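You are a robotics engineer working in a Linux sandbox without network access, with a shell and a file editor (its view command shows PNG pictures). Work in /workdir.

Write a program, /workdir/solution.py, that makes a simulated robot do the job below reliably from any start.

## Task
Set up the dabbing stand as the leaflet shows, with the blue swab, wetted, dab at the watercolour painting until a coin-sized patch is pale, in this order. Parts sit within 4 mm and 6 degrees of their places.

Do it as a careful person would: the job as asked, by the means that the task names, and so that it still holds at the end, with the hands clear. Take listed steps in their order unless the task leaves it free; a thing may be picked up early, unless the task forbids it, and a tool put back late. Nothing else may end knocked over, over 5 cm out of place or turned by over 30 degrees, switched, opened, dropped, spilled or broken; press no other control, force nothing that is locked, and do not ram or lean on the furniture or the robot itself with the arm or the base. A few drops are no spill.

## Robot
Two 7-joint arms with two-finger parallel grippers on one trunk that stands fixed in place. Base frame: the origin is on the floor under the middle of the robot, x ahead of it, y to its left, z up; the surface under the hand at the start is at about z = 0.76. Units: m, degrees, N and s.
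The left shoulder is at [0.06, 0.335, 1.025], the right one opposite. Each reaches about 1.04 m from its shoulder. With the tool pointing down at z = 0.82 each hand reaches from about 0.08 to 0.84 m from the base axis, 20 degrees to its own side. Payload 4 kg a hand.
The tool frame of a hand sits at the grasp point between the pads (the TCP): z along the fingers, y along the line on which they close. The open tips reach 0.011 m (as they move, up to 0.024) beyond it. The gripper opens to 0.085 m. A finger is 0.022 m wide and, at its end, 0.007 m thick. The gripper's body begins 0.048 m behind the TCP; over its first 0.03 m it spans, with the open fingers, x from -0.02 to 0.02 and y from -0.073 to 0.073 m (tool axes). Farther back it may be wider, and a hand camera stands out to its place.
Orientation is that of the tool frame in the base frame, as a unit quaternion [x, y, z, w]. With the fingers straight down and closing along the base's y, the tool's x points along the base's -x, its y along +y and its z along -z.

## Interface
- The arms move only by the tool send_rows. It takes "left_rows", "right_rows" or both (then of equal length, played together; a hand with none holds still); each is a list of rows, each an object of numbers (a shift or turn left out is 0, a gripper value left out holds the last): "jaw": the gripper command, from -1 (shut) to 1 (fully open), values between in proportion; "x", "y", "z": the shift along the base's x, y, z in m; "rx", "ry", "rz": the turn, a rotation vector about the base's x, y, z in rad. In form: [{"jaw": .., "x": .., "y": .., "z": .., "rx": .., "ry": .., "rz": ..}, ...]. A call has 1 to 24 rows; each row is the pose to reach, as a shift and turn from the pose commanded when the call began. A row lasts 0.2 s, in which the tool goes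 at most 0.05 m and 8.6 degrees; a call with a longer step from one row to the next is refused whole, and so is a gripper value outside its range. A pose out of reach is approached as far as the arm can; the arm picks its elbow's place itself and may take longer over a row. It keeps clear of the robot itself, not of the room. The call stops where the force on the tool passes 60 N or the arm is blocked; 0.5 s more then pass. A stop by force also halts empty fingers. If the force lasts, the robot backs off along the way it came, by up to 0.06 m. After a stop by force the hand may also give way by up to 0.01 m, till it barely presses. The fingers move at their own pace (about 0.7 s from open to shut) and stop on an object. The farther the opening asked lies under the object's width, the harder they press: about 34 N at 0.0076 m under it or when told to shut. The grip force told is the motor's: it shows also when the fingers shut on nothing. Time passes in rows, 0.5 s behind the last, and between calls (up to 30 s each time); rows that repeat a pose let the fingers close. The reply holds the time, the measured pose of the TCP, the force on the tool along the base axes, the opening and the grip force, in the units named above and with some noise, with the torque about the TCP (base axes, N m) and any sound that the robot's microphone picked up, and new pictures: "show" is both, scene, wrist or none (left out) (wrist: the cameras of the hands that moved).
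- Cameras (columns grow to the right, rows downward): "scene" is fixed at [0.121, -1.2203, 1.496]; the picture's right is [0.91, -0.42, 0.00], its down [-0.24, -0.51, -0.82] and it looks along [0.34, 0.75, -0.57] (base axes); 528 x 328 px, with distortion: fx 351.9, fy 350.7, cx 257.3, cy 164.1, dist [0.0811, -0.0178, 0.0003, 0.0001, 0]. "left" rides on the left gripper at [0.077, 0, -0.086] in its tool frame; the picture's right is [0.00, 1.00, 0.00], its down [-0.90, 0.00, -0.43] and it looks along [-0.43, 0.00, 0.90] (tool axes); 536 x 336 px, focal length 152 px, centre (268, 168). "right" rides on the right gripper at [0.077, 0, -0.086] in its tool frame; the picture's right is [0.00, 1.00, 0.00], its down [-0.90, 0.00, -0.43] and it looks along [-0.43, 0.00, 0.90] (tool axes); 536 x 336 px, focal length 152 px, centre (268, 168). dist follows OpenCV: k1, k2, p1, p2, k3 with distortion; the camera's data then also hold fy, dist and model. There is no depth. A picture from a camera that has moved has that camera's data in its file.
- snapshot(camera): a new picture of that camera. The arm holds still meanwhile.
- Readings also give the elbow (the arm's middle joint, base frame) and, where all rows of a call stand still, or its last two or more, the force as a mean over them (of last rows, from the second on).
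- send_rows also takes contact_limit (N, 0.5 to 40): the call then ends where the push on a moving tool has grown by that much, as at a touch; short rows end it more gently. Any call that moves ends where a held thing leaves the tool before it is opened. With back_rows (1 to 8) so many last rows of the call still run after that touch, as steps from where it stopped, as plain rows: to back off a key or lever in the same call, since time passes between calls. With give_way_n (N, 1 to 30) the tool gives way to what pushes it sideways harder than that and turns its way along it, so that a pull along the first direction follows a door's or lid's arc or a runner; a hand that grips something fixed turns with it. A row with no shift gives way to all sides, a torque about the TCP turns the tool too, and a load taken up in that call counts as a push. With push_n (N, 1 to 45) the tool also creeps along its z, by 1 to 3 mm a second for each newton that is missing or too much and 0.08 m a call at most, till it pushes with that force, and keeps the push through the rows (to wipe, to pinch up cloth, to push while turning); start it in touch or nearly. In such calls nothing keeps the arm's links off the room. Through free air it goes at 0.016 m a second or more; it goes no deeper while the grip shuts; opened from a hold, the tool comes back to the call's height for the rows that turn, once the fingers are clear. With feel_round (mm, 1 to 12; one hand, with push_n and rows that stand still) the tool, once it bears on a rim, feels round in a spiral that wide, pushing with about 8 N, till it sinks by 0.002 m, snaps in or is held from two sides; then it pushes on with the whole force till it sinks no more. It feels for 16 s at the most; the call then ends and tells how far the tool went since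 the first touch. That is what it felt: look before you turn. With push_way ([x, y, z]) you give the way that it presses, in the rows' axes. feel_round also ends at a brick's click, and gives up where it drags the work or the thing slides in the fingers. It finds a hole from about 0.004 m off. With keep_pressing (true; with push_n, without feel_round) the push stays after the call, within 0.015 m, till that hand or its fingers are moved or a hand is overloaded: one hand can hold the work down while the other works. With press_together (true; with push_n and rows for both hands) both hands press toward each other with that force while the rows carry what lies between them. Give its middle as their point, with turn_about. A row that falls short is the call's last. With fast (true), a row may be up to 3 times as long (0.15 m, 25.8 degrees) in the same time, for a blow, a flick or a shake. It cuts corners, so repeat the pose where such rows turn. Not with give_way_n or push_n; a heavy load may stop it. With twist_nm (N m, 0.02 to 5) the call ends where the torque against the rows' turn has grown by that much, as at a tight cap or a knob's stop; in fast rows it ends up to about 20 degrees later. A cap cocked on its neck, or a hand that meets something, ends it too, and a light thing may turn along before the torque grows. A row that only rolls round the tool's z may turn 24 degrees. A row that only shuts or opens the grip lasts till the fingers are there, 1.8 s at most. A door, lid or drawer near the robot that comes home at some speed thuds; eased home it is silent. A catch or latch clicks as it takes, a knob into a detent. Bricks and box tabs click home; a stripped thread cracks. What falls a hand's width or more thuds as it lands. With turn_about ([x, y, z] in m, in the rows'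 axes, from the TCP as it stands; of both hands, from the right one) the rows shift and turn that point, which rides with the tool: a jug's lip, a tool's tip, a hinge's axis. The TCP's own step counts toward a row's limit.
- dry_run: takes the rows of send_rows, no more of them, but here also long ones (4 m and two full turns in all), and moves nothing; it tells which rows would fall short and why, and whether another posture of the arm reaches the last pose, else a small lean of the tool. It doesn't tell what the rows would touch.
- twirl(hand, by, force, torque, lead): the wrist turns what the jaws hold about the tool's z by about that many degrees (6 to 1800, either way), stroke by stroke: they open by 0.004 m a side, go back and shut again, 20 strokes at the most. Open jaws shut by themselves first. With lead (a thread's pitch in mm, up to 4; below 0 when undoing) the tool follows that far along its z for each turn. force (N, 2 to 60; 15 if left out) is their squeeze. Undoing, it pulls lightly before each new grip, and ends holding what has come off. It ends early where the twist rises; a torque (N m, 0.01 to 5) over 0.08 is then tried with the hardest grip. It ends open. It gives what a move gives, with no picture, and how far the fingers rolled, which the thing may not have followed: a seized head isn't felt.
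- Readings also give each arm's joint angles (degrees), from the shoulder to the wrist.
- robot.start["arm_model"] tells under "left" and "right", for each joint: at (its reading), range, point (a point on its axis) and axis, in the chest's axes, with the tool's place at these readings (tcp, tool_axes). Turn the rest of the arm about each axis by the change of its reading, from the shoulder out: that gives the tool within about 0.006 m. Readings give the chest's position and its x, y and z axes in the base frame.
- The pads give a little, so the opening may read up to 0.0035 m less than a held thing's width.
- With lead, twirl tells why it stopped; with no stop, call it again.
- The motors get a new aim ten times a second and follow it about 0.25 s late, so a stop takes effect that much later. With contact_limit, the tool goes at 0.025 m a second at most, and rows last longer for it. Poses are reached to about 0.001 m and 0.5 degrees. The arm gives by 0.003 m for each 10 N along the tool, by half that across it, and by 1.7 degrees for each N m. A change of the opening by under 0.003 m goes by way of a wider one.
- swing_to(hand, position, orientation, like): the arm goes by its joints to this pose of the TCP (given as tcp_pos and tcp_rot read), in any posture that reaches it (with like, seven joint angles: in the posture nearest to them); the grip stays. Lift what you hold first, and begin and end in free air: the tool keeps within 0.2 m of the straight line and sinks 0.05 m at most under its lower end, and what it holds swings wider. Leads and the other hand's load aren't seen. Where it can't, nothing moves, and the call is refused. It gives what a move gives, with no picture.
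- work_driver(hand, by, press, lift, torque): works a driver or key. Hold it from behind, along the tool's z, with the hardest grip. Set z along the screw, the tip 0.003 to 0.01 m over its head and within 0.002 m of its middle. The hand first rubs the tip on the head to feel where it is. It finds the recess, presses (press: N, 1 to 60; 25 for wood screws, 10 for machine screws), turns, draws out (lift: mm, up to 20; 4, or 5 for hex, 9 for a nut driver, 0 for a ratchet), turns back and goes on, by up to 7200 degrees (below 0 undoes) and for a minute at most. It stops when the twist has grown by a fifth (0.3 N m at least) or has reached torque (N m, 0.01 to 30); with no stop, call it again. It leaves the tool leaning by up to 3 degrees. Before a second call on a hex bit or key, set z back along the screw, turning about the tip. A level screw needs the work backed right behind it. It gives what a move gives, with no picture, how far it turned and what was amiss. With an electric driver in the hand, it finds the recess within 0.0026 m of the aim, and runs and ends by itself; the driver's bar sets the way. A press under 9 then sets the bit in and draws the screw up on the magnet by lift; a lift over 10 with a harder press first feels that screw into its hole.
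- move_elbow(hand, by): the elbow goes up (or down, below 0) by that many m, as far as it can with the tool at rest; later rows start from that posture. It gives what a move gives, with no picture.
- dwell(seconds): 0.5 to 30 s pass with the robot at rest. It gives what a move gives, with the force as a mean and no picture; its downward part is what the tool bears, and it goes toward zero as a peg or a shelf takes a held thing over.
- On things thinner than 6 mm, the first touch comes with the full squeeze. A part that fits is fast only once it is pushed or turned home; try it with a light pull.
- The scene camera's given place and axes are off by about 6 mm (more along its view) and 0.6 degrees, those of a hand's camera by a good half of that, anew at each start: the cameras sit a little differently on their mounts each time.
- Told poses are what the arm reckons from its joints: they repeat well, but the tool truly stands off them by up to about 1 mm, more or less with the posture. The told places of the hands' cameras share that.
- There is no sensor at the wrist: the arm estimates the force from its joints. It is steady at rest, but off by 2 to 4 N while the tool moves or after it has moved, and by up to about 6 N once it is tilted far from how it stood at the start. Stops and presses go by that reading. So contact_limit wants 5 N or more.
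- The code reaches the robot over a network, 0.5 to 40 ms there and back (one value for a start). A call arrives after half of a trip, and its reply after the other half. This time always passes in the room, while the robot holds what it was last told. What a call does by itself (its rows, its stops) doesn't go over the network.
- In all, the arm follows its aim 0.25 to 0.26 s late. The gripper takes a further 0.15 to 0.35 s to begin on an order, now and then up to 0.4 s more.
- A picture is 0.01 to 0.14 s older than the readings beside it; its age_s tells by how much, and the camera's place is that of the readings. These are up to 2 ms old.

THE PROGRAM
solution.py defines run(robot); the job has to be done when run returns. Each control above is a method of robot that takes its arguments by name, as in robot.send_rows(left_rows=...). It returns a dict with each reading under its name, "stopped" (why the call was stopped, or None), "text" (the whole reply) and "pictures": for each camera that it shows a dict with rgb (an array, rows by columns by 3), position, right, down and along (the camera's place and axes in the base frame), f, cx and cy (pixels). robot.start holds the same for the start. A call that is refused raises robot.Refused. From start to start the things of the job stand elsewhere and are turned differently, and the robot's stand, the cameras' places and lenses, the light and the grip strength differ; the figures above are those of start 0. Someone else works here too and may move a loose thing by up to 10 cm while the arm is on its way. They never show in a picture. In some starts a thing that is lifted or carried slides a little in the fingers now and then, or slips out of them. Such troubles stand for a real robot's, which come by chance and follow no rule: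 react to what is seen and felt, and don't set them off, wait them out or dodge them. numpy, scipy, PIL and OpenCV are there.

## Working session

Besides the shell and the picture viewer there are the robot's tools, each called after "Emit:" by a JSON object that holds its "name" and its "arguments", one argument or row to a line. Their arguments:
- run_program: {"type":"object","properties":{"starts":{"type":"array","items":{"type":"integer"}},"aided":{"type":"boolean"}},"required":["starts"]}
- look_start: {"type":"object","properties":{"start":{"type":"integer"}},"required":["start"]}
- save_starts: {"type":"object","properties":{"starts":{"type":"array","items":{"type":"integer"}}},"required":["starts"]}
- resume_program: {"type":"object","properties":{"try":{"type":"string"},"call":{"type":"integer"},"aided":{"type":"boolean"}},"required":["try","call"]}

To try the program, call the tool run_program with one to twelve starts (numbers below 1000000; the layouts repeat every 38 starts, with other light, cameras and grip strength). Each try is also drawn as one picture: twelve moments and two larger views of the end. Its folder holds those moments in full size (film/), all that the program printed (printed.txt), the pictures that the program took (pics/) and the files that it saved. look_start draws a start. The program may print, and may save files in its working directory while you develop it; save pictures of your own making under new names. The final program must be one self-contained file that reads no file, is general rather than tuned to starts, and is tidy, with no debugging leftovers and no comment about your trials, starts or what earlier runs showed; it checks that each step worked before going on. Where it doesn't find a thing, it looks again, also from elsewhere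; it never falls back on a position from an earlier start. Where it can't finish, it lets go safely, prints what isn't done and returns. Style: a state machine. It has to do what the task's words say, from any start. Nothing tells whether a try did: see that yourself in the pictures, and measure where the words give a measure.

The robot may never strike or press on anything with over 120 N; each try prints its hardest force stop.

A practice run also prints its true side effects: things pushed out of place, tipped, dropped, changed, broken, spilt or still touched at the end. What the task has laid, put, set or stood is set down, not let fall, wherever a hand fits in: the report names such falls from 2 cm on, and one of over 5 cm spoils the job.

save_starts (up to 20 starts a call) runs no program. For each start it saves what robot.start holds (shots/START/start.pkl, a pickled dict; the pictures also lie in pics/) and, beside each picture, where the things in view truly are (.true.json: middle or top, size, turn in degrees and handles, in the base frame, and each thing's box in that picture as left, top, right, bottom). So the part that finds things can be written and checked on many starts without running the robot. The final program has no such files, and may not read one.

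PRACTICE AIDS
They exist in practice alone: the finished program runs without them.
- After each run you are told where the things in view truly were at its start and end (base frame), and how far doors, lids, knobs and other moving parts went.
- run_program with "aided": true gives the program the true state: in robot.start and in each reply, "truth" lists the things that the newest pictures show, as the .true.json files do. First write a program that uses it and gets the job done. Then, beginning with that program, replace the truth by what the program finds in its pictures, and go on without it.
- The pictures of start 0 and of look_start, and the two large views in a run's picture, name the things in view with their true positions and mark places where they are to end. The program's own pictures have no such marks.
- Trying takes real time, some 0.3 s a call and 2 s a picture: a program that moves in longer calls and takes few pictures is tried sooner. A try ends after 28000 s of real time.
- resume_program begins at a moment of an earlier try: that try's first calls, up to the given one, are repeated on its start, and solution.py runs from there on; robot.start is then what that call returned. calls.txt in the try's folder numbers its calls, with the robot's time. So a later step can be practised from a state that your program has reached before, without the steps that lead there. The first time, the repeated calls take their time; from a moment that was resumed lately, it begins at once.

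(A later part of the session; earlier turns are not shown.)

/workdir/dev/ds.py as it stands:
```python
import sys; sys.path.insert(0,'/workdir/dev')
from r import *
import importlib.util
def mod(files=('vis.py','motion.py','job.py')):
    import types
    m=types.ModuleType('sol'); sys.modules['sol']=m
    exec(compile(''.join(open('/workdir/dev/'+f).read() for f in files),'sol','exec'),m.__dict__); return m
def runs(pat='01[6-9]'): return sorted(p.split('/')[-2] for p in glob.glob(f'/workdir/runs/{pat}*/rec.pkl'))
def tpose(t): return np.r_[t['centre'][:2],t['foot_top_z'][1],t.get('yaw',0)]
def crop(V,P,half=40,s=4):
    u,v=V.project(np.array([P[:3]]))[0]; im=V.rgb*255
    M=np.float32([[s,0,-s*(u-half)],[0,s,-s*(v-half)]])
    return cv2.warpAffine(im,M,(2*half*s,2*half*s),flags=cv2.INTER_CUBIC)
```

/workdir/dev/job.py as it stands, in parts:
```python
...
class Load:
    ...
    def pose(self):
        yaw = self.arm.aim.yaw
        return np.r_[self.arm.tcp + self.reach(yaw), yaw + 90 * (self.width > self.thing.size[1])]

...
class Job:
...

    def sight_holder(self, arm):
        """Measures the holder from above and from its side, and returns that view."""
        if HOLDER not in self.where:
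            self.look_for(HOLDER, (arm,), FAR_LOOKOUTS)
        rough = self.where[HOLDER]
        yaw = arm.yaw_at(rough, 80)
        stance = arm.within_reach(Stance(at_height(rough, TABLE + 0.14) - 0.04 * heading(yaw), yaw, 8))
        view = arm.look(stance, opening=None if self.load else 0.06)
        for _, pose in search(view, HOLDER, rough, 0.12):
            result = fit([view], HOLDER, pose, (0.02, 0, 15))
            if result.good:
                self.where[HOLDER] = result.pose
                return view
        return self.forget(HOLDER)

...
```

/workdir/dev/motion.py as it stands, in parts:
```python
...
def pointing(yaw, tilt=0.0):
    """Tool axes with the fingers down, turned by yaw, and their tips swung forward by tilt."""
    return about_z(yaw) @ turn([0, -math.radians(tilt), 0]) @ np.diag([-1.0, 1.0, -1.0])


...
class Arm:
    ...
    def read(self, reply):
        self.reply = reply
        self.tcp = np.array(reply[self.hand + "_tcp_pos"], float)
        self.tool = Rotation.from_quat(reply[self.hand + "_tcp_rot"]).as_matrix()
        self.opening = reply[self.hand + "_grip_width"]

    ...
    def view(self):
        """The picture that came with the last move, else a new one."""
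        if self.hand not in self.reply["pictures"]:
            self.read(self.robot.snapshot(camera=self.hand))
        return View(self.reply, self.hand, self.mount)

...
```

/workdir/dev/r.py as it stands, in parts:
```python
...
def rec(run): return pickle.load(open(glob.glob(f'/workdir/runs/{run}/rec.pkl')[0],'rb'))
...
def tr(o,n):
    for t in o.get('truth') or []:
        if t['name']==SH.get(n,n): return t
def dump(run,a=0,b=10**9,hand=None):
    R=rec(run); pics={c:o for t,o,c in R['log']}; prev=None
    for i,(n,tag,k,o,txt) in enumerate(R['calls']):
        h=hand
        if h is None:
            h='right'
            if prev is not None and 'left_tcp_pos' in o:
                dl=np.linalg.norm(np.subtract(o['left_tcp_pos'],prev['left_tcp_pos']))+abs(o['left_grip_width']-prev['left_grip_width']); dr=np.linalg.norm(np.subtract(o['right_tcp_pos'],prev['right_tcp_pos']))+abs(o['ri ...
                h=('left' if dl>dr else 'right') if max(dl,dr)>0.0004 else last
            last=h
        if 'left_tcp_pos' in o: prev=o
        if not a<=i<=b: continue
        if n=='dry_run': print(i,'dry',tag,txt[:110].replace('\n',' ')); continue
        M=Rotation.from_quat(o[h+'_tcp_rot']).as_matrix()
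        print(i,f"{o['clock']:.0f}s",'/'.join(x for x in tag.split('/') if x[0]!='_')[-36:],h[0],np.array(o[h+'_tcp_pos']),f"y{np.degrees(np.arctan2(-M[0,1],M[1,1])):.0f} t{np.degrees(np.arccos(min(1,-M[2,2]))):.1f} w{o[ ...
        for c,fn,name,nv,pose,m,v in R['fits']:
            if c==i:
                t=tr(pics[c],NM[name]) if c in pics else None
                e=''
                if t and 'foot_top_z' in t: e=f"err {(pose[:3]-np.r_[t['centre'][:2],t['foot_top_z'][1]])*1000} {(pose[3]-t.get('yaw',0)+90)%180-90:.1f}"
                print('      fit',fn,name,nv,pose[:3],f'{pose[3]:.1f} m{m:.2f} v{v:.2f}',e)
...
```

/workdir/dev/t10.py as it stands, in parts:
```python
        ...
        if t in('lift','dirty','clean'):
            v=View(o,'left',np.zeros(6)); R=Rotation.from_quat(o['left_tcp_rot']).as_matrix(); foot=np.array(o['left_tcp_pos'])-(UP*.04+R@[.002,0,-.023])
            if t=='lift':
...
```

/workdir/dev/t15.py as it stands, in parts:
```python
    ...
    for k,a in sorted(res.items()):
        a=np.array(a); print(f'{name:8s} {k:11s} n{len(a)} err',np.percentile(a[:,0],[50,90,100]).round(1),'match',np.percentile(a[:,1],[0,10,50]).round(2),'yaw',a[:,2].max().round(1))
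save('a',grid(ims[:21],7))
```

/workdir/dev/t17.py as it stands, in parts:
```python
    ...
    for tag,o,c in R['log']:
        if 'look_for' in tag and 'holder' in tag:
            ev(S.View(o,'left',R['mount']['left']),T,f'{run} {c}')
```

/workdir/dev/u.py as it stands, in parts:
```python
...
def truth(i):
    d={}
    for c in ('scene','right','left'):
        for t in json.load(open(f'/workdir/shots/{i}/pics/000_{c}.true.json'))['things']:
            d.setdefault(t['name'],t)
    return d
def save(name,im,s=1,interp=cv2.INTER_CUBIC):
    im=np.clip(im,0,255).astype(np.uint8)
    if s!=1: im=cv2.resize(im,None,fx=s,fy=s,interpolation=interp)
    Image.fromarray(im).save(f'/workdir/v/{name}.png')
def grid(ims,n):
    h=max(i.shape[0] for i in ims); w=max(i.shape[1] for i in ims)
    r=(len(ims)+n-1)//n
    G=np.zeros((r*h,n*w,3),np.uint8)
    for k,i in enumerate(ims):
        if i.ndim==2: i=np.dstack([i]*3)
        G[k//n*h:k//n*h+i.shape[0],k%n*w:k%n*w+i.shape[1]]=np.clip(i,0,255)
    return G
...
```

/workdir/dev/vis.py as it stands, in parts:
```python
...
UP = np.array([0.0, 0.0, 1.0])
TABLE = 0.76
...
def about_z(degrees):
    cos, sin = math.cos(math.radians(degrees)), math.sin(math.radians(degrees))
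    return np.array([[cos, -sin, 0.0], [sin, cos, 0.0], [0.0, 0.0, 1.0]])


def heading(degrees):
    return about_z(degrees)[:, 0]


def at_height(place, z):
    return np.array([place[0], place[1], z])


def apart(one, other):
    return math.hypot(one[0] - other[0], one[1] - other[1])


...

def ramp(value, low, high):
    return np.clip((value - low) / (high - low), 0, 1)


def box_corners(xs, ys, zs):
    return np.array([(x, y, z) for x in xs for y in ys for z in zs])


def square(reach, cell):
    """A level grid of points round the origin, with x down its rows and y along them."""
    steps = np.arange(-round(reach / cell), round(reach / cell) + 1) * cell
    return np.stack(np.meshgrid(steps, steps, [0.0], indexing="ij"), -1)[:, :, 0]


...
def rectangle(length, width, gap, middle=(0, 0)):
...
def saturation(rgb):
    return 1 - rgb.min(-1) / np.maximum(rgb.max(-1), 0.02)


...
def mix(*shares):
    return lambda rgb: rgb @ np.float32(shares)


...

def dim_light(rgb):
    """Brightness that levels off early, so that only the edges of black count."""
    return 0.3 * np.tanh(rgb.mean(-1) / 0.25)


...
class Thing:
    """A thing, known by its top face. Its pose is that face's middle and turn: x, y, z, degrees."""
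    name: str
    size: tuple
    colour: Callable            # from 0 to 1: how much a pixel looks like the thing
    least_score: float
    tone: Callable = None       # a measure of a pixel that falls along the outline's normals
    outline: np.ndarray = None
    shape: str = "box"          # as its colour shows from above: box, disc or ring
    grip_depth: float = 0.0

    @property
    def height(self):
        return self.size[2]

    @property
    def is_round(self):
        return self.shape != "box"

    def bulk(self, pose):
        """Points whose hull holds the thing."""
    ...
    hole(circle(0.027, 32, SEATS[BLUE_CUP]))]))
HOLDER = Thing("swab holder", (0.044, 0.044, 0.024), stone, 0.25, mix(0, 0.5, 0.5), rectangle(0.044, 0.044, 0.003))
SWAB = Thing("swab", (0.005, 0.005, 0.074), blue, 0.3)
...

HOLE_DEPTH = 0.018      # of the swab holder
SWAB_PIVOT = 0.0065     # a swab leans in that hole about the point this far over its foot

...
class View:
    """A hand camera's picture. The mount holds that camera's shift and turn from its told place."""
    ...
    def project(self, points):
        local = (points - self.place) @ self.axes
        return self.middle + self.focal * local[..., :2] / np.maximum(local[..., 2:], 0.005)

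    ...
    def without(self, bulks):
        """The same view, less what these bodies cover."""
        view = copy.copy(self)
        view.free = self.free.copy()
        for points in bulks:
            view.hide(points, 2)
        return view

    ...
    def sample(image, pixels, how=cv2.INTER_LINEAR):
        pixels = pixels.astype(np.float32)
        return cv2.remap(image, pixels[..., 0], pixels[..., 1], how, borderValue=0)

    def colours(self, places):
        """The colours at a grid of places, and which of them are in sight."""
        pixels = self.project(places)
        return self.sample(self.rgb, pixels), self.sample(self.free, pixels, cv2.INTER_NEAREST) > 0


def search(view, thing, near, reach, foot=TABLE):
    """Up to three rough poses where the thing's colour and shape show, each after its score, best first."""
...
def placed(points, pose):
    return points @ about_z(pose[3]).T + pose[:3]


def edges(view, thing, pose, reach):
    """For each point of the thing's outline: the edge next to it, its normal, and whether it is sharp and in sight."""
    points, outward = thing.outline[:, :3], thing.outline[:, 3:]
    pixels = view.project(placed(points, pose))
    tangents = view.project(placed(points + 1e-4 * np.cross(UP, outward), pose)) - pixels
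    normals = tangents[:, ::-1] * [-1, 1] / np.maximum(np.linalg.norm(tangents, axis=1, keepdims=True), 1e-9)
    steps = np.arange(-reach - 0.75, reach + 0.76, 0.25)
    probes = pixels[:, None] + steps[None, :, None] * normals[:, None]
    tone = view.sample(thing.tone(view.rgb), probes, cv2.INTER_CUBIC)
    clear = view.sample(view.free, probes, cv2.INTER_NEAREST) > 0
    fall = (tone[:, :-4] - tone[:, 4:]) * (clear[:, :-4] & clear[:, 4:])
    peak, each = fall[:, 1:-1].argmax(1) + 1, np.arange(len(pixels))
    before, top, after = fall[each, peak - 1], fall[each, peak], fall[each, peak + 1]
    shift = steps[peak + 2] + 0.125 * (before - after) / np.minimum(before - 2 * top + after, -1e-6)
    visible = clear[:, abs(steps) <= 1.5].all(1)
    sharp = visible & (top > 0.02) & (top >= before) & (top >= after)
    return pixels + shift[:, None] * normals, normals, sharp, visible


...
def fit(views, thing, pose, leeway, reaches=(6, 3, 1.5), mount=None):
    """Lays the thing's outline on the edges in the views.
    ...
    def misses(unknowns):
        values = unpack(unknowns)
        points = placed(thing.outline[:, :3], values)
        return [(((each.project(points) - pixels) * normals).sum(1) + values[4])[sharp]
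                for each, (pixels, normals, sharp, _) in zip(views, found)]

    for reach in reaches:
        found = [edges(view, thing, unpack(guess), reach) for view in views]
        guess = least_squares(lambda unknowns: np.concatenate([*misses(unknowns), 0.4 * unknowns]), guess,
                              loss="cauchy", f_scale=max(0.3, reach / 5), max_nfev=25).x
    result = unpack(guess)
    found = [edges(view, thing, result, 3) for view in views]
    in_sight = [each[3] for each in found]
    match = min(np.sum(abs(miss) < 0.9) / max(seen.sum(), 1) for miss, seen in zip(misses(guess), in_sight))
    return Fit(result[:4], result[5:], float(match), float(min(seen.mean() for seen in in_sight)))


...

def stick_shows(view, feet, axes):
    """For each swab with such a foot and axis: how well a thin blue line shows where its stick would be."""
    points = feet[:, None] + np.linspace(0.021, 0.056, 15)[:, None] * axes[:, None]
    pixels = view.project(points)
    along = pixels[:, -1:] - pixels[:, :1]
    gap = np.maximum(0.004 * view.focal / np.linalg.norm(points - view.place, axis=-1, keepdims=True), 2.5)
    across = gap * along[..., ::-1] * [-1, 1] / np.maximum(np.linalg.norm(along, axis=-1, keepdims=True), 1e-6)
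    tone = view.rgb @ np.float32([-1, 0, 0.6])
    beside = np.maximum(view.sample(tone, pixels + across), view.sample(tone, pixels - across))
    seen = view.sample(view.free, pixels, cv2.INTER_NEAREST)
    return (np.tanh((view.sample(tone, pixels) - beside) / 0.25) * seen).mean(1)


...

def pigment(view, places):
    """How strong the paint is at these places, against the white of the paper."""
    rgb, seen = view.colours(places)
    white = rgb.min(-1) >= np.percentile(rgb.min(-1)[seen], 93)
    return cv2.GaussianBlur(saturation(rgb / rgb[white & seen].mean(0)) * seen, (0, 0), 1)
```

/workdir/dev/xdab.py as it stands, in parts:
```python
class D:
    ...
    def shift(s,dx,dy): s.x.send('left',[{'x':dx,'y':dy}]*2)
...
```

View /workdir/v/a.png

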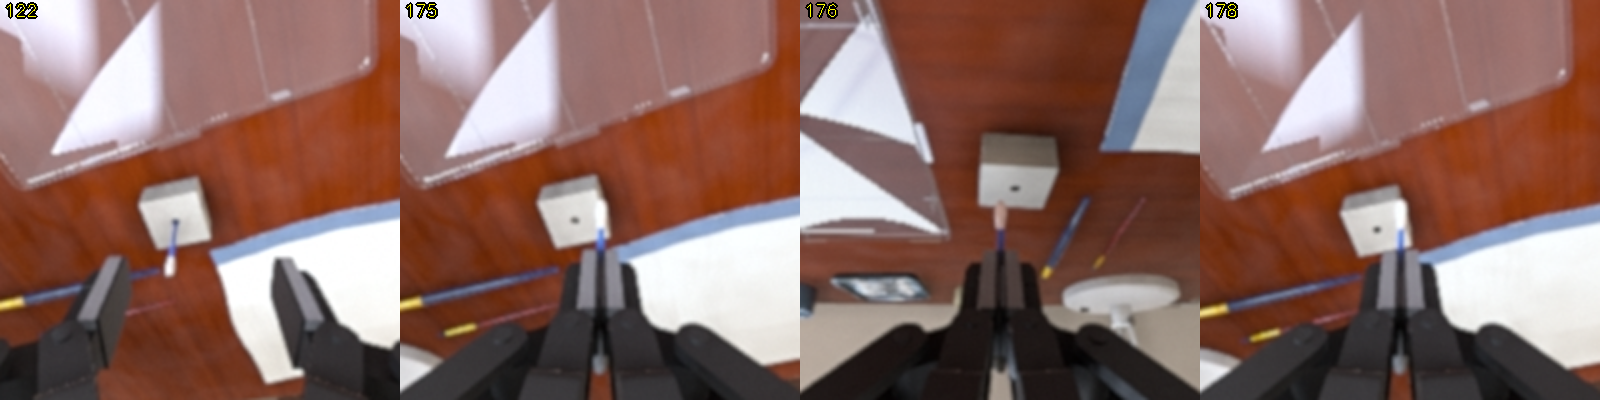

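View /workdir/v/b.png

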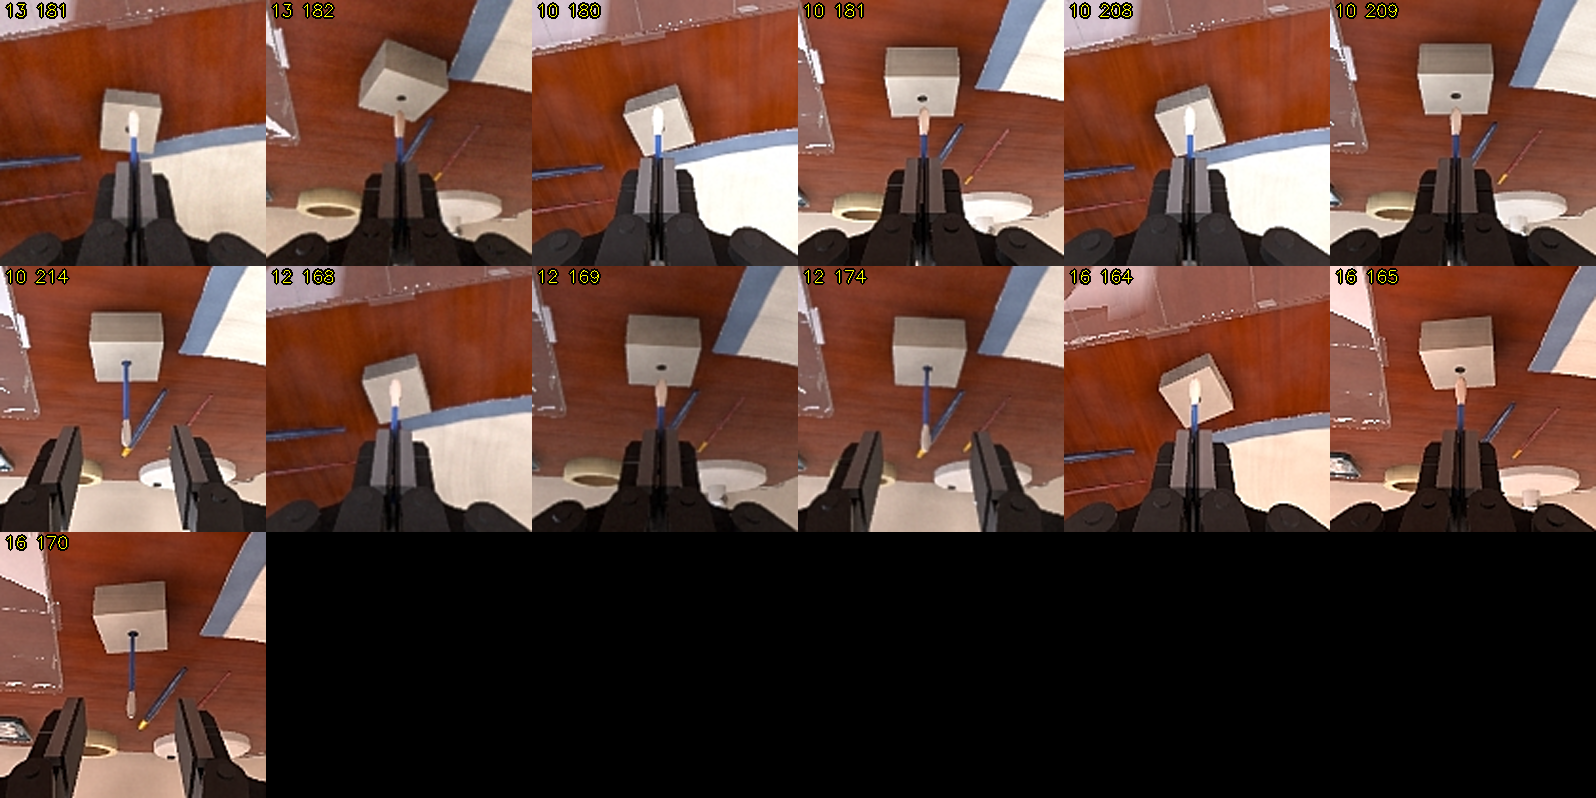

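```bash
cd /workdir/dev; python3 - <<'E'
s=open('vis.py').read()
s=s.replace('''    grip_depth: float = 0.0

''','''    grip_depth: float = 0.0
    plain: bool = False         # its sides look like its top, so that only the silhouette shows

''')
s=s.replace('''HOLDER = Thing("swab holder", (0.044, 0.044, 0.024), stone, 0.25, mix(0, 0.5, 0.5), rectangle(0.044, 0.044, 0.003))''',
'''HOLDER = Thing("swab holder", (0.044, 0.044, 0.024), stone, 0.25, mix(-0.3, 0.5, 0.5), rectangle(0.044, 0.044, 0.003),
               plain=True)''')
s=s.replace('''    """For each point of the thing's outline: the edge next to it, its normal, and whether it is sharp and in sight."""
    points, outward = thing.outline[:, :3], thing.outline[:, 3:]
''','''    """The outline's points, the edges next to them, their normals, and whether they are sharp and in sight."""
    points, outward = thing.outline[:, :3], thing.outline[:, 3:]
    if thing.plain:
        facing = (((view.place - pose[:3]) @ about_z(pose[3]) - points) * outward).sum(1) > 0
        points = points - np.outer(facing, thing.height * UP)
''')
s=s.replace("    return pixels + shift[:, None] * normals, normals, sharp, visible","    return points, pixels + shift[:, None] * normals, normals, sharp, visible")
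s=s.replace('''        points = placed(thing.outline[:, :3], values)
        return [(((each.project(points) - pixels) * normals).sum(1) + values[4])[sharp]
                for each, (pixels, normals, sharp, _) in zip(views, found)]''','''        return [(((each.project(placed(points, values)) - pixels) * normals).sum(1) + values[4])[sharp]
                for each, (points, pixels, normals, sharp, _) in zip(views, found)]''')
s=s.replace("in_sight = [each[3] for each in found]","in_sight = [each[-1] for each in found]")
open('vis.py','w').write(s)
E
cat > t18.py <<'E'
from ds import *
import dataclasses
S=mod()
data=[]
for run in runs():
    R=rec(run)
    for tag,o,c in R['log']:
        t=tr(o,'holder')
        if not t or 'holder' not in tag: continue
        kind='far' if 'look_for' in tag else 'side' if 'sight_holder' in tag else 'behind'
        V=S.View(o,'left',R['mount']['left'])
        if S.apart(o['left_tcp_pos'],t['centre'])>0.1 and kind!='far': continue
        sw=tr(o,'swab')
        if o['left_grip_width']<0.01 and o['left_grip_width']>0.001:
            M=Rotation.from_quat(o['left_tcp_rot']).as_matrix(); A=M@S.pointing(0,35).T
            V=V.without([o['left_tcp_pos']+(-S.SWAB_HOLD+S.box_corners((-.003,.003),(-.003,.003),(0,.074)))@A.T]); kind+='_held'
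        data.append((run,c,kind,V,tpose(t)))
print(len(data))
m=S.mix
for name,H in {'top':dataclasses.replace(S.HOLDER,plain=False,tone=m(0,.5,.5)),'sil':dataclasses.replace(S.HOLDER,tone=m(0,.5,.5)),'sil-.3':S.HOLDER,'sil-.5':dataclasses.replace(S.HOLDER,tone=m(-.5,.5,.5)),'silsq':dataclasses.replace(S.HOLDER,tone=lambda r:0.5*np.tanh(m(0,.5,.5)(r)/0.4)),'sat':dataclasses.replace(S.HOLDER,tone=lambda r:-0.5*S.saturation(r))}.items():
    res={}
    for run,c,kind,v,T in data:
        f=[p for s,p in S.search(v,H,T,0.02)]
        if not f: print('none',run,c,kind); continue
        r=S.fit([v],H,f[0],(0.02,0,15),(6,3,1.5) if kind!='far' else (3,1.5))
        res.setdefault(kind,[]).append((S.apart(r.pose,T)*1000,r.match))
    for k,a in sorted(res.items()):
        a=np.array(a); print(f'{name:8s} {k:11s} n{len(a)} err',np.percentile(a[:,0],[50,90,100]).round(1),'match',np.percentile(a[:,1],[0,10,50]).round(2))
E
python3 t18.py
```

```text
85
none 019_start10 180 side_held
top      behind      n6 err [0.9 4.5 7.8] match [0.22 0.6  0.99]
top      behind_held n26 err [0.9 1.9 7.6] match [0.17 0.96 1.  ]
top      far         n14 err [1.1 1.7 2.2] match [0.8  0.82 0.98]
top      side        n13 err [0.9 1.8 5.3] match [0.73 0.76 0.83]
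top      side_held   n25 err [ 6.1 12.1 12.6] match [0.   0.23 0.75]
none 019_start10 180 side_held
sil      behind      n6 err [1.4 3.6 5.6] match [0.17 0.57 0.99]
sil      behind_held n26 err [1.  1.9 2.8] match [0.24 1.   1.  ]
sil      far         n14 err [1.1 1.7 3.1] match [0.67 0.81 0.99]
sil      side        n13 err [0.8 1.7 2.9] match [0.93 0.95 0.98]
sil      side_held   n25 err [ 1.  19.9 27.6] match [0.1  0.31 1.  ]
none 019_start10 180 side_held
sil-.3   behind      n6 err [1.4 4.8 8.1] match [0.22 0.6  0.99]
sil-.3   behind_held n26 err [1.  1.9 3.2] match [0.22 1.   1.  ]
sil-.3   far         n14 err [1.1 1.7 3.8] match [0.5  0.92 1.  ]
sil-.3   side        n13 err [0.8 1.6 2.9] match [0.95 0.95 0.98]
sil-.3   side_held   n25 err [ 0.8 16.1 18.4] match [0.23 0.38 1.  ]
none 019_start10 180 side_held
sil-.5   behind      n6 err [1.4 5.  8.5] match [0.17 0.57 0.99]
sil-.5   behind_held n26 err [0.9 1.9 5. ] match [0.14 1.   1.  ]
sil-.5   far         n14 err [1.1 1.7 3.4] match [0.6  0.97 1.  ]
sil-.5   side        n13 err [0.8 1.6 2.9] match [0.95 0.95 0.98]
sil-.5   side_held   n25 err [ 0.8 18.1 19.2] match [0.25 0.36 1.  ]
none 019_start10 180 side_held
silsq    behind      n6 err [1.5 4.8 8. ] match [0.17 0.57 0.98]
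silsq    behind_held n26 err [1.4 1.8 2.3] match [0.25 1.   1.  ]
silsq    far         n14 err [1.3 1.9 2.4] match [0.58 0.98 1.  ]
silsq    side        n13 err [0.9 1.6 2.7] match [0.93 0.95 0.98]
silsq    side_held   n25 err [ 1.  20.1 21.8] match [0.1  0.22 1.  ]
none 019_start10 180 side_held
sat      behind      n6 err [1.4 3.  4.4] match [0.25 0.62 0.98]
sat      behind_held n26 err [1.2 1.9 4.8] match [0.2 1.  1. ]
sat      far         n14 err [1.3 1.8 1.8] match [0.6  0.97 0.98]
sat      side        n13 err [1.  1.6 2.7] match [0.9  0.95 0.98]
sat      side_held   n25 err [ 1.  16.8 21.4] match [0.21 0.35 1.  ]
```

```bash
cd /workdir/dev; python3 - <<'E'
s=open('vis.py').read()
a=s.index('def stick_shows'); b=s.index('def pigment')
s=s[:a]+'''def swab_shows(views, middles, axes):
    """For each swab with such a middle and axis: how well a thin blue line shows along its stick, and no farther."""
    steps = np.arange(-0.031, 0.0311, 0.002)
    points, on_stick = middles[:, None] + steps[:, None] * axes[:, None], abs(steps) < STICK_LENGTH / 2
    scores = []
    for view in views:
        pixels = view.project(points)
        along = pixels[:, -1:] - pixels[:, :1]
        gap = np.maximum(0.004 * view.focal / np.linalg.norm(points - view.place, axis=-1, keepdims=True), 2.5)
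        across = gap * along[..., ::-1] * [-1, 1] / np.maximum(np.linalg.norm(along, axis=-1, keepdims=True), 1e-6)
        tone = mix(-1, 0, 0.6)(view.rgb)
        beside = np.maximum(view.sample(tone, pixels + across), view.sample(tone, pixels - across))
        line = np.tanh((view.sample(tone, pixels) - beside) / 0.25) * view.sample(view.free, pixels, cv2.INTER_NEAREST)
        scores.append(line[:, on_stick].mean(1) - np.maximum(line[:, ~on_stick], 0).mean(1))
    return np.mean(scores, 0)


def likeliest_swab(views, middles, axes):
    """The score, middle and axis of the best of these swabs."""
    middles, axes = (each.reshape(-1, 3) for each in np.broadcast_arrays(middles, unit(axes)))
    scores = swab_shows(views, middles, axes)
    best = scores.argmax()
    return float(scores[best]), middles[best], axes[best]


def standing_swab(views, floor):
    """The middle and axis of the swab that stands or leans in the hole with this floor; None if none shows."""
    axes = unit(UP + square(0.26, 0.0125))
    score, middle, axis = likeliest_swab(views, floor + SWAB_PIVOT * UP + (SWAB.height / 2 - SWAB_PIVOT) * axes, axes)
    return (middle, axis) if score > 0.17 else None


def lying_swab(view, near, reach):
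    """The score, middle and axis of what looks most like a swab that lies on the table round that place."""
    places = at_height(near, TABLE + 0.003) + square(reach, 0.0015)
    rgb, seen = view.colours(places)
    thin = cv2.morphologyEx(mix(-1, 0, 0.6)(rgb), cv2.MORPH_TOPHAT, np.ones((7, 7))) * seen
    middles = places.reshape(-1, 3)[np.argsort(-thin.ravel())[:2000]]
    return max((likeliest_swab([view], middles, heading(yaw)) for yaw in range(0, 180, 5)), key=lambda each: each[0])


def locate_swab(views, middle, axis):
    """The score, middle and axis in space of the swab that seems to lie so in the first view."""
    eye, shares = views[0].place, np.linspace(0.6, 1.02, 85)[:, None]
    one, other = (eye + shares * (middle + side * STICK_LENGTH / 2 * axis - eye) for side in (-1, 1))
    best = likeliest_swab(views, (one[:, None] + other) / 2, other - one[:, None])
    chance = np.random.default_rng(0)
    for spread in (0.002, 0.001, 0.0005, 0.0003):
        shifts, bends = spread * chance.normal(size=(2, 1500, 3))
        best = likeliest_swab(views, best[1] + shifts, best[2] + 40 * bends)
    return best


'''+s[b:]
s=s.replace('''def ramp(value''','''def unit(vectors):
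    return vectors / np.linalg.norm(vectors, axis=-1, keepdims=True)


def ramp(value''')
s=s.replace('''HOLE_DEPTH = 0.018      # of the swab holder
''','''STICK, STICK_LENGTH = 0.0026, 0.044     # of the swab's blue stick, between its cotton ends
HOLE_DEPTH = 0.018      # of the swab holder
''')
open('vis.py','w').write(s)
E
cat > t19.py <<'E'
from ds import *
import time
S=mod()
for run in runs():
    R=rec(run); L=R['log']
    for i,(tag,o,c) in enumerate(L):
        if 'take_swab/near_holder/look' in tag:
            t=tr(o,'holder'); sw=tr(o,'swab')
            vs=[S.View(L[i-1][1],'left',R['mount']['left']),S.View(o,'left',R['mount']['left'])]
            fl=tpose(t)[:3]-0.018*S.UP
            axes = S.unit(S.UP + S.square(0.26, 0.0125))
            sc,m,a=S.likeliest_swab(vs, fl + S.SWAB_PIVOT * S.UP + (0.037 - S.SWAB_PIVOT) * axes, axes)
            print(run,c,f'{sc:.2f}',m,a,sw and (sw['centre'],sw['tilt']))
        sw=tr(o,'swab')
        if sw and sw['tilt']>60:
            h=list(o['pictures'])[-1]; V=S.View(o,h,R['mount'][h]); t0=time.time()
            sc,m,a=S.lying_swab(V,np.array(sw['centre'])+[0.05,0.03,0],0.2)
            print('  lying',run,c,h,f'{sc:.2f}',m,a,sw['centre'],sw['tilt'],f'd{np.linalg.norm(V.place-m):.2f} {time.time()-t0:.1f}s')
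E
python3 t19.py
```

```text
  lying 017_start3 144 left 0.29 [0.8125 0.054  0.763 ] [-0.0872  0.9962  0.    ] [0.782, -0.072, 0.763] 90 d0.27 0.2s
  lying 017_start3 149 left 0.31 [ 0.8215 -0.021   0.763 ] [0.9962 0.0872 0.    ] [0.782, -0.072, 0.763] 90 d0.45 0.2s
  lying 017_start3 158 left 0.33 [0.7645 0.114  0.763 ] [1. 0. 0.] [0.782, -0.072, 0.763] 90 d0.26 0.2s
  lying 017_start3 159 left 0.44 [ 0.7825 -0.072   0.763 ] [-0.0872  0.9962  0.    ] [0.782, -0.072, 0.763] 90 d0.24 0.2s
  lying 017_start3 160 left 0.31 [0.8095 0.0495 0.763 ] [0.0872 0.9962 0.    ] [0.782, -0.072, 0.763] 90 d0.27 0.2s
  lying 017_start3 161 left 0.40 [ 0.7825 -0.072   0.763 ] [-0.0872  0.9962  0.    ] [0.782, -0.072, 0.763] 90 d0.24 0.2s
  lying 017_start3 162 left 0.32 [0.8095 0.0495 0.763 ] [0.0872 0.9962 0.    ] [0.782, -0.072, 0.763] 90 d0.27 0.2s
  lying 017_start3 168 left 0.42 [0.808 0.135 0.763] [-0.9962  0.0872  0.    ] [0.782, -0.072, 0.763] 90 d0.62 0.2s
  lying 017_start3 169 left 0.36 [0.811  0.0495 0.763 ] [0. 1. 0.] [0.782, -0.072, 0.763] 90 d0.28 0.2s
  lying 017_start3 170 left 0.39 [ 0.784  -0.0735  0.763 ] [-0.0872  0.9962  0.    ] [0.782, -0.072, 0.763] 90 d0.24 0.2s
  lying 017_start3 171 left 0.32 [0.8095 0.0495 0.763 ] [0.0872 0.9962 0.    ] [0.782, -0.072, 0.763] 90 d0.27 0.2s
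  lying 017_start3 178 left 0.33 [0.7645 0.114  0.763 ] [1. 0. 0.] [0.782, -0.072, 0.763] 90 d0.26 0.2s
  lying 017_start3 179 left 0.41 [ 0.784 -0.075  0.763] [-0.0872  0.9962  0.    ] [0.782, -0.072, 0.763] 90 d0.24 0.2s
  lying 017_start3 180 left 0.33 [0.7645 0.114  0.763 ] [1. 0. 0.] [0.782, -0.072, 0.763] 90 d0.25 0.2s
  lying 017_start3 181 left 0.38 [ 0.8095 -0.0135  0.763 ] [0.9962 0.0872 0.    ] [0.782, -0.072, 0.763] 90 d0.23 0.2s
  lying 017_start3 182 left 0.32 [ 0.7945 -0.0855  0.763 ] [0.0872 0.9962 0.    ] [0.782, -0.072, 0.763] 90 d0.31 0.2s
  lying 017_start3 183 left 0.42 [ 0.7825 -0.072   0.763 ] [-0.0872  0.9962  0.    ] [0.782, -0.072, 0.763] 90 d0.24 0.2s
  lying 017_start3 188 left 0.31 [ 0.7945 -0.09    0.763 ] [0. 1. 0.] [0.782, -0.072, 0.763] 90 d0.31 0.2s
  lying 017_start3 189 left 0.39 [ 0.784 -0.075  0.763] [-0.0872  0.9962  0.    ] [0.782, -0.072, 0.763] 90 d0.24 0.3s
  lying 017_start3 190 left 0.31 [0.8095 0.0495 0.763 ] [0.0872 0.9962 0.    ] [0.782, -0.072, 0.763] 90 d0.27 0.3s
  lying 017_start3 191 left 0.41 [ 0.7825 -0.072   0.763 ] [-0.0872  0.9962  0.    ] [0.782, -0.072, 0.763] 90 d0.24 0.3s
  lying 017_start3 192 left 0.30 [ 0.7945 -0.084   0.763 ] [0.0872 0.9962 0.    ] [0.782, -0.072, 0.763] 90 d0.30 0.3s
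  lying 017_start3 193 left 0.42 [ 0.7825 -0.072   0.763 ] [-0.0872  0.9962  0.    ] [0.782, -0.072, 0.763] 90 d0.24 0.3s
019_start10 130 0.76 [0.6966 0.3512 0.803 ] [-0.0125 -0.025   0.9996] ([0.697, 0.352, 0.803], 0)
019_start12 117 0.71 [0.7544 0.356  0.803 ] [0.0125 0.     0.9999] ([0.754, 0.356, 0.803], 0)
019_start13 129 0.54 [0.7575 0.3615 0.8029] [-0.0499  0.0499  0.9975] ([0.759, 0.36, 0.803], 0)
019_start15 138 0.74 [0.7516 0.41   0.803 ] [-0.0125  0.      0.9999] ([0.752, 0.411, 0.803], 0)
  lying 019_start15 189 left 0.80 [0.642 0.338 0.763] [0.866 0.5   0.   ] [0.646, 0.338, 0.767] 98 d0.25 0.3s
019_start16 115 0.81 [0.685 0.336 0.803] [0. 0. 1.] ([0.685, 0.336, 0.803], 0)
019_start7 123 0.53 [0.769  0.2394 0.803 ] [0.     0.0125 0.9999] ([0.769, 0.239, 0.803], 0)
```

```bash
cd /workdir/dev; sed -i 's/mix(-1, 0, 0.6)(view.rgb)/stick_blue(view.rgb)/; s/mix(-1, 0, 0.6)(rgb)/stick_blue(rgb)/' vis.py; python3 - <<'E'
s=open('vis.py').read()
s=s.replace('''def dim_light(rgb):''','''def stick_blue(rgb):
    return mix(-1, 0, 0.6)(rgb)


def dim_light(rgb):''')
open('vis.py','w').write(s)
E
cat > t20.py <<'E'
from ds import *
S=mod(); m=S.mix
ly=[];st=[];ims=[]
for run in runs():
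    R=rec(run); L=R['log']
    for i,(tag,o,c) in enumerate(L):
        if 'take_swab/near_holder/look' in tag:
            st.append(([S.View(L[i-1][1],'left',R['mount']['left']),S.View(o,'left',R['mount']['left'])],tpose(tr(o,'holder'))[:3]-0.018*S.UP))
        sw=tr(o,'swab')
        if sw and sw['tilt']>60 and c in(144,159,161,169,181,189,149):
            h=list(o['pictures'])[-1]; V=S.View(o,h,R['mount'][h]); ly.append((V,np.array(sw['centre']))); ims.append(lab(crop(V,np.array(sw['centre']),45,3),c))
save('a',grid(ims,5))
for name,f in {'now':m(-1,0,.6),'b-rg':m(-.5,-.5,1),'b-rg2':m(-.7,-.7,1),'b-max':lambda r:r[...,2]-r[...,:2].max(-1),'b.8-max':lambda r:.8*r[...,2]-r[...,:2].max(-1),'log':lambda r:0.4*(np.log(r[...,2]+.1)-np.log(r[...,:2].max(-1)+.1)),'log2':lambda r:0.4*(np.log(r[...,2]+.1)-np.log(r[...,:2].mean(-1)+.1))}.items():
    S.stick_blue=lambda r,f=f:f(r).astype(np.float32)
    out=[]
    for V,T in ly:
        tsc=S.lying_swab(V,T,0.006)[0]
        V2=V.without([T+S.box_corners((-.03,.03),(-.03,.03),(0,))]); fsc=S.lying_swab(V2,T,0.2)[0]
        out.append(f'{tsc:.2f}/{fsc:.2f}')
    axes = S.unit(S.UP + S.square(0.26, 0.0125))
    print(f'{name:8s}',' '.join(out),'|',' '.join(f"{S.likeliest_swab(vs, fl + S.SWAB_PIVOT * S.UP + (0.037 - S.SWAB_PIVOT) * axes, axes)[0]:.2f}" for vs,fl in st))
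E
python3 t20.py
```

```text
now      0.26/0.30 0.18/0.32 0.41/0.36 0.42/0.37 0.18/0.37 0.41/0.38 0.43/0.34 0.81/0.52 | 0.76 0.71 0.54 0.74 0.81 0.53
b-rg     0.22/0.29 0.09/0.24 0.31/0.34 0.29/0.35 0.14/0.32 0.29/0.38 0.31/0.39 0.68/0.49 | 0.60 0.55 0.48 0.64 0.68 0.34
b-rg2    0.32/0.28 0.20/0.31 0.48/0.36 0.49/0.38 0.23/0.28 0.48/0.38 0.50/0.38 0.84/0.51 | 0.80 0.75 0.57 0.78 0.82 0.60
b-max    0.25/0.31 0.09/0.33 0.34/0.42 0.32/0.38 0.15/0.43 0.31/0.36 0.33/0.37 0.74/0.60 | 0.63 0.58 0.53 0.66 0.74 0.35
b.8-max  0.29/0.31 0.17/0.26 0.42/0.37 0.41/0.37 0.22/0.42 0.40/0.37 0.41/0.36 0.71/0.55 | 0.72 0.68 0.55 0.69 0.80 0.44
log      0.14/0.26 0.05/0.21 0.21/0.28 0.21/0.25 0.06/0.26 0.21/0.27 0.21/0.25 0.61/0.63 | 0.51 0.46 0.45 0.55 0.57 0.27
log2     0.14/0.25 0.05/0.20 0.20/0.23 0.20/0.23 0.07/0.22 0.20/0.23 0.21/0.24 0.50/0.56 | 0.51 0.45 0.42 0.55 0.54 0.27
```

View /workdir/v/a.png

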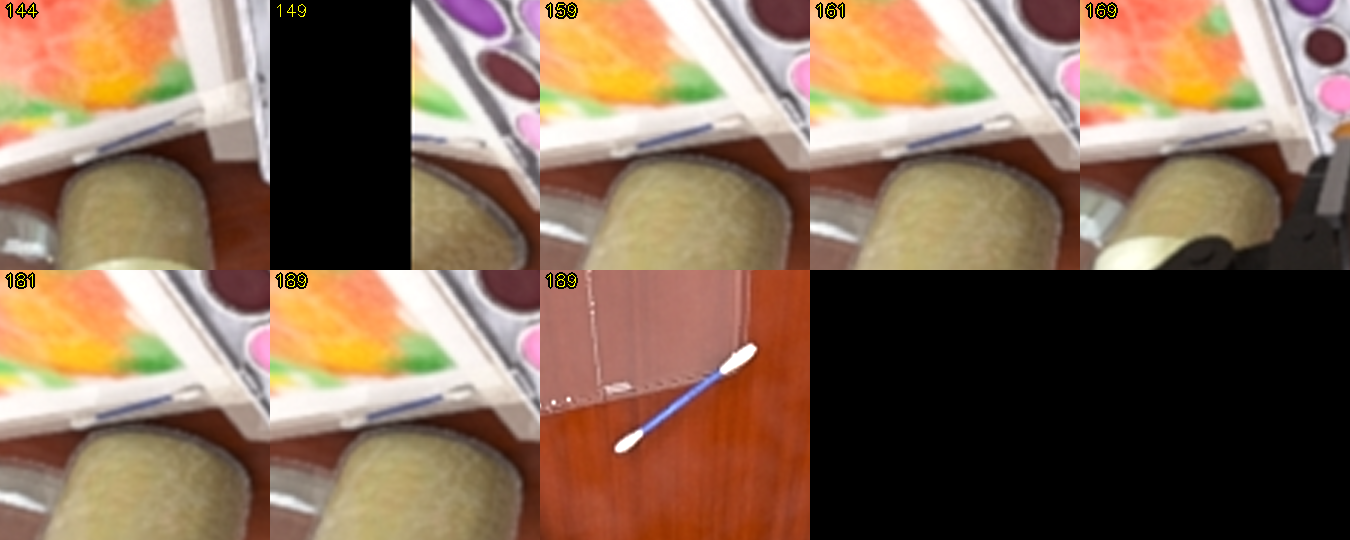

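```bash
cd /workdir/dev; cat > t21.py <<'E'
from ds import *
S=mod(); m=S.mix
ly=[]
for run in ['017_start3','019_start15']:
    R=rec(run); L=R['log']
    for i,(tag,o,c) in enumerate(L):
        sw=tr(o,'swab')
        if sw and sw['tilt']>60 and c in(144,159,161,169,181,189):
            h=list(o['pictures'])[-1]; V=S.View(o,h,R['mount'][h]); ly.append((V,np.array(sw['centre'])))
# views without any lying swab
neg=[]
for run in ['019_start10','019_start12','019_start16','019_start13']:
    R=rec(run)
    for tag,o,c in R['log']:
        if any(k in tag for k in('check_stand','choose_patch/look','take_swab/near_holder/sight_holder/look')):
            h=list(o['pictures'])[-1]; V=S.View(o,h,R['mount'][h]); neg.append((run,c,V))
S.stick_blue=m(-.7,-.7,1)
def make(mode):
  def swab_shows(views, middles, axes):
    steps = np.arange(-0.033, 0.0331, 0.002)
    points, on_stick = middles[:, None] + steps[:, None] * axes[:, None], abs(steps) < 0.022
    scores = []
    for view in views:
        pixels = view.project(points)
        along = pixels[:, -1:] - pixels[:, :1]
        gap = np.maximum(0.004 * view.focal / np.linalg.norm(points - view.place, axis=-1, keepdims=True), 2.5)
        across = gap * along[..., ::-1] * [-1, 1] / np.maximum(np.linalg.norm(along, axis=-1, keepdims=True), 1e-6)
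        tone = S.stick_blue(view.rgb)
        beside = np.maximum(view.sample(tone, pixels + across), view.sample(tone, pixels - across))
        line = np.tanh((view.sample(tone, pixels) - beside) / 0.25) * view.sample(view.free, pixels, cv2.INTER_NEAREST)
        rgb=view.sample(view.rgb,pixels)
        if 'b' in mode: line=line*S.ramp(rgb[...,2]-rgb[...,0],-0.05,0.08)
        sc=line[:, on_stick].mean(1) - np.maximum(line[:, ~on_stick], 0).mean(1)
        if 'c' in mode: sc=sc*S.ramp(rgb[:,abs(steps)>0.024].min(-1),0.2,0.5).mean(1)
        if 'd' in mode: sc=sc*np.minimum(*[S.ramp(rgb[:,sd*steps>0.024].min(-1),0.2,0.5).mean(1) for sd in(-1,1)])
        if 'p' in mode: sc=sc-0.5*line[:,on_stick].std(1)
        scores.append(sc)
    return np.mean(scores, 0)
  return swab_shows
ims=[]
for mode in ['','b','c','bc','bd','bdp']:
    S.swab_shows=make(mode); out=[]
    for V,T in ly:
        tsc=S.lying_swab(V,T,0.006)[0]
        V2=V.without([T+S.box_corners((-.03,.03),(-.03,.03),(0,))]); fsc=S.lying_swab(V2,T,0.2)[0]
        out.append(f'{tsc:.2f}/{fsc:.2f}')
    ng=[S.lying_swab(V,V.place+[0.05,0,0],0.2) for _,_,V in neg]
    print(f'{mode:8s}',' '.join(out),'|',' '.join(f'{x[0]:.2f}' for x in ng))
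    if mode=='bd':
        for (run,c,V),x in zip(neg,ng): ims.append(lab(crop(V,x[1],40,2),f'{x[0]:.2f}'))
save('a',grid(ims,9))
E
python3 t21.py
```

```text
         0.32/0.29 0.48/0.35 0.49/0.37 0.23/0.28 0.48/0.39 0.50/0.37 0.84/0.51 | 0.32 0.50 0.25 0.33 0.27 0.82 0.30 0.47 0.32 0.37 0.43 0.31 0.78 0.34 0.34 0.35 0.39 0.44 0.24 0.79 0.39 0.25 0.27 0.37 0.27 0.34 0.33 0.78 0.29 0.29
b        0.21/0.09 0.44/0.15 0.43/0.15 0.09/0.13 0.42/0.16 0.45/0.15 0.84/0.40 | 0.30 0.22 0.23 0.09 0.05 0.80 0.33 0.21 0.35 0.31 0.08 0.09 0.74 0.34 0.23 0.27 0.28 0.09 0.14 0.78 0.38 0.20 0.15 0.09 0.06 0.12 0.14 0.75 0.35 0.16
c        0.32/0.24 0.48/0.35 0.49/0.37 0.23/0.28 0.48/0.39 0.50/0.37 0.84/0.21 | 0.25 0.45 0.24 0.19 0.21 0.82 0.25 0.42 0.25 0.30 0.31 0.25 0.78 0.29 0.26 0.34 0.36 0.26 0.20 0.79 0.29 0.19 0.24 0.22 0.19 0.32 0.21 0.78 0.27 0.20
bc       0.21/0.08 0.44/0.15 0.43/0.14 0.09/0.13 0.42/0.16 0.45/0.14 0.84/0.20 | 0.28 0.22 0.23 0.08 0.04 0.80 0.30 0.20 0.27 0.29 0.06 0.08 0.74 0.29 0.21 0.25 0.23 0.08 0.14 0.78 0.33 0.18 0.15 0.08 0.06 0.10 0.14 0.75 0.35 0.15
bd       0.21/0.08 0.44/0.15 0.43/0.14 0.09/0.13 0.42/0.16 0.45/0.14 0.84/0.14 | 0.27 0.22 0.23 0.08 0.04 0.80 0.28 0.20 0.21 0.29 0.06 0.08 0.74 0.24 0.19 0.24 0.23 0.08 0.14 0.78 0.33 0.18 0.15 0.08 0.06 0.08 0.13 0.75 0.35 0.15
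bdp      0.14/0.03 0.35/0.12 0.33/0.12 0.06/0.11 0.31/0.14 0.35/0.11 0.82/0.07 | 0.14 0.10 0.09 0.02 0.03 0.69 0.14 0.06 0.10 0.10 0.04 0.03 0.62 0.12 0.08 0.08 0.07 0.04 0.07 0.62 0.17 0.05 0.07 0.02 0.05 0.06 0.05 0.62 0.19 0.03
```

View /workdir/v/a.png

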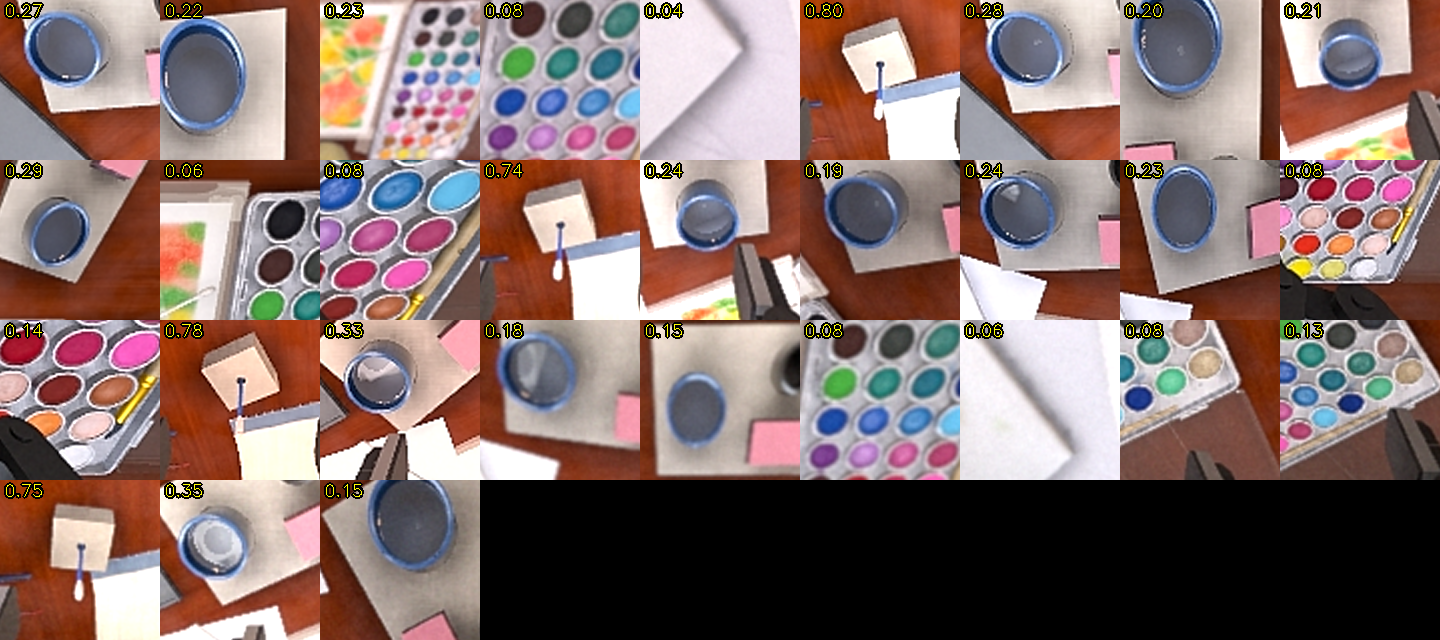

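```bash
cd /workdir/dev; python3 - <<'E'
from ds import *
D={}
def add(t):
    if t.get('foot_top_z'): D.setdefault(t['name'],[]).append([*t['centre'][:2],t['foot_top_z'][1],*(t['size'][:2])])
for i in range(38):
    for t in truth(i).values(): add(t)
for run in runs():
    seen={}
    for _,o,_ in rec(run)['log']:
        for t in o.get('truth') or []: seen.setdefault(t['name'],t)
    for t in seen.values(): add(t)
for k,a in D.items():
    a=np.array(a)
    if a[:,2].max()>0.775: print(f'{k:28s} n{len(a):3d} x {a[:,0].min():.2f}..{a[:,0].max():.2f} y {a[:,1].min():.2f}..{a[:,1].max():.2f} top {a[:,2].max():.3f} size {a[0,3]:.3f} {a[0,4]:.3f}')
E
```

```text
stone dabbing stand          n 58 x 0.35..0.49 y -0.22..0.01 top 0.784 size 0.244 0.112
pink blotting block          n 58 x 0.27..0.50 y -0.51..0.08 top 0.794 size 0.060 0.036
yellow rinse cup             n 58 x 0.28..0.50 y -0.52..-0.05 top 0.810 size 0.052 0.052
blue water cup               n 58 x 0.38..0.53 y -0.00..0.22 top 0.810 size 0.052 0.052
black swab pot               n 58 x 0.26..0.49 y -0.30..0.39 top 0.806 size 0.034 0.034
blue swab                    n 44 x 0.68..0.78 y 0.24..0.46 top 0.840 size 0.005 0.005
stone swab holder            n 43 x 0.68..0.78 y 0.24..0.46 top 0.784 size 0.044 0.044
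faceted jar of clean water   n 17 x 0.84..0.89 y -0.29..-0.14 top 0.860 size 0.094 0.092
small water mister           n  9 x 0.85..0.90 y -0.40..-0.25 top 0.861 size 0.032 0.032
dabbing stand leaflet        n 22 x 0.53..0.66 y -0.77..-0.57 top 1.025 size 0.420 0.193
dimpled rinse jar            n 19 x 0.83..0.89 y -0.19..0.01 top 0.860 size 0.089 0.087
desk lamp                    n  1 x 1.04..1.04 y 0.34..0.34 top 1.216 size 0.170 0.374
```

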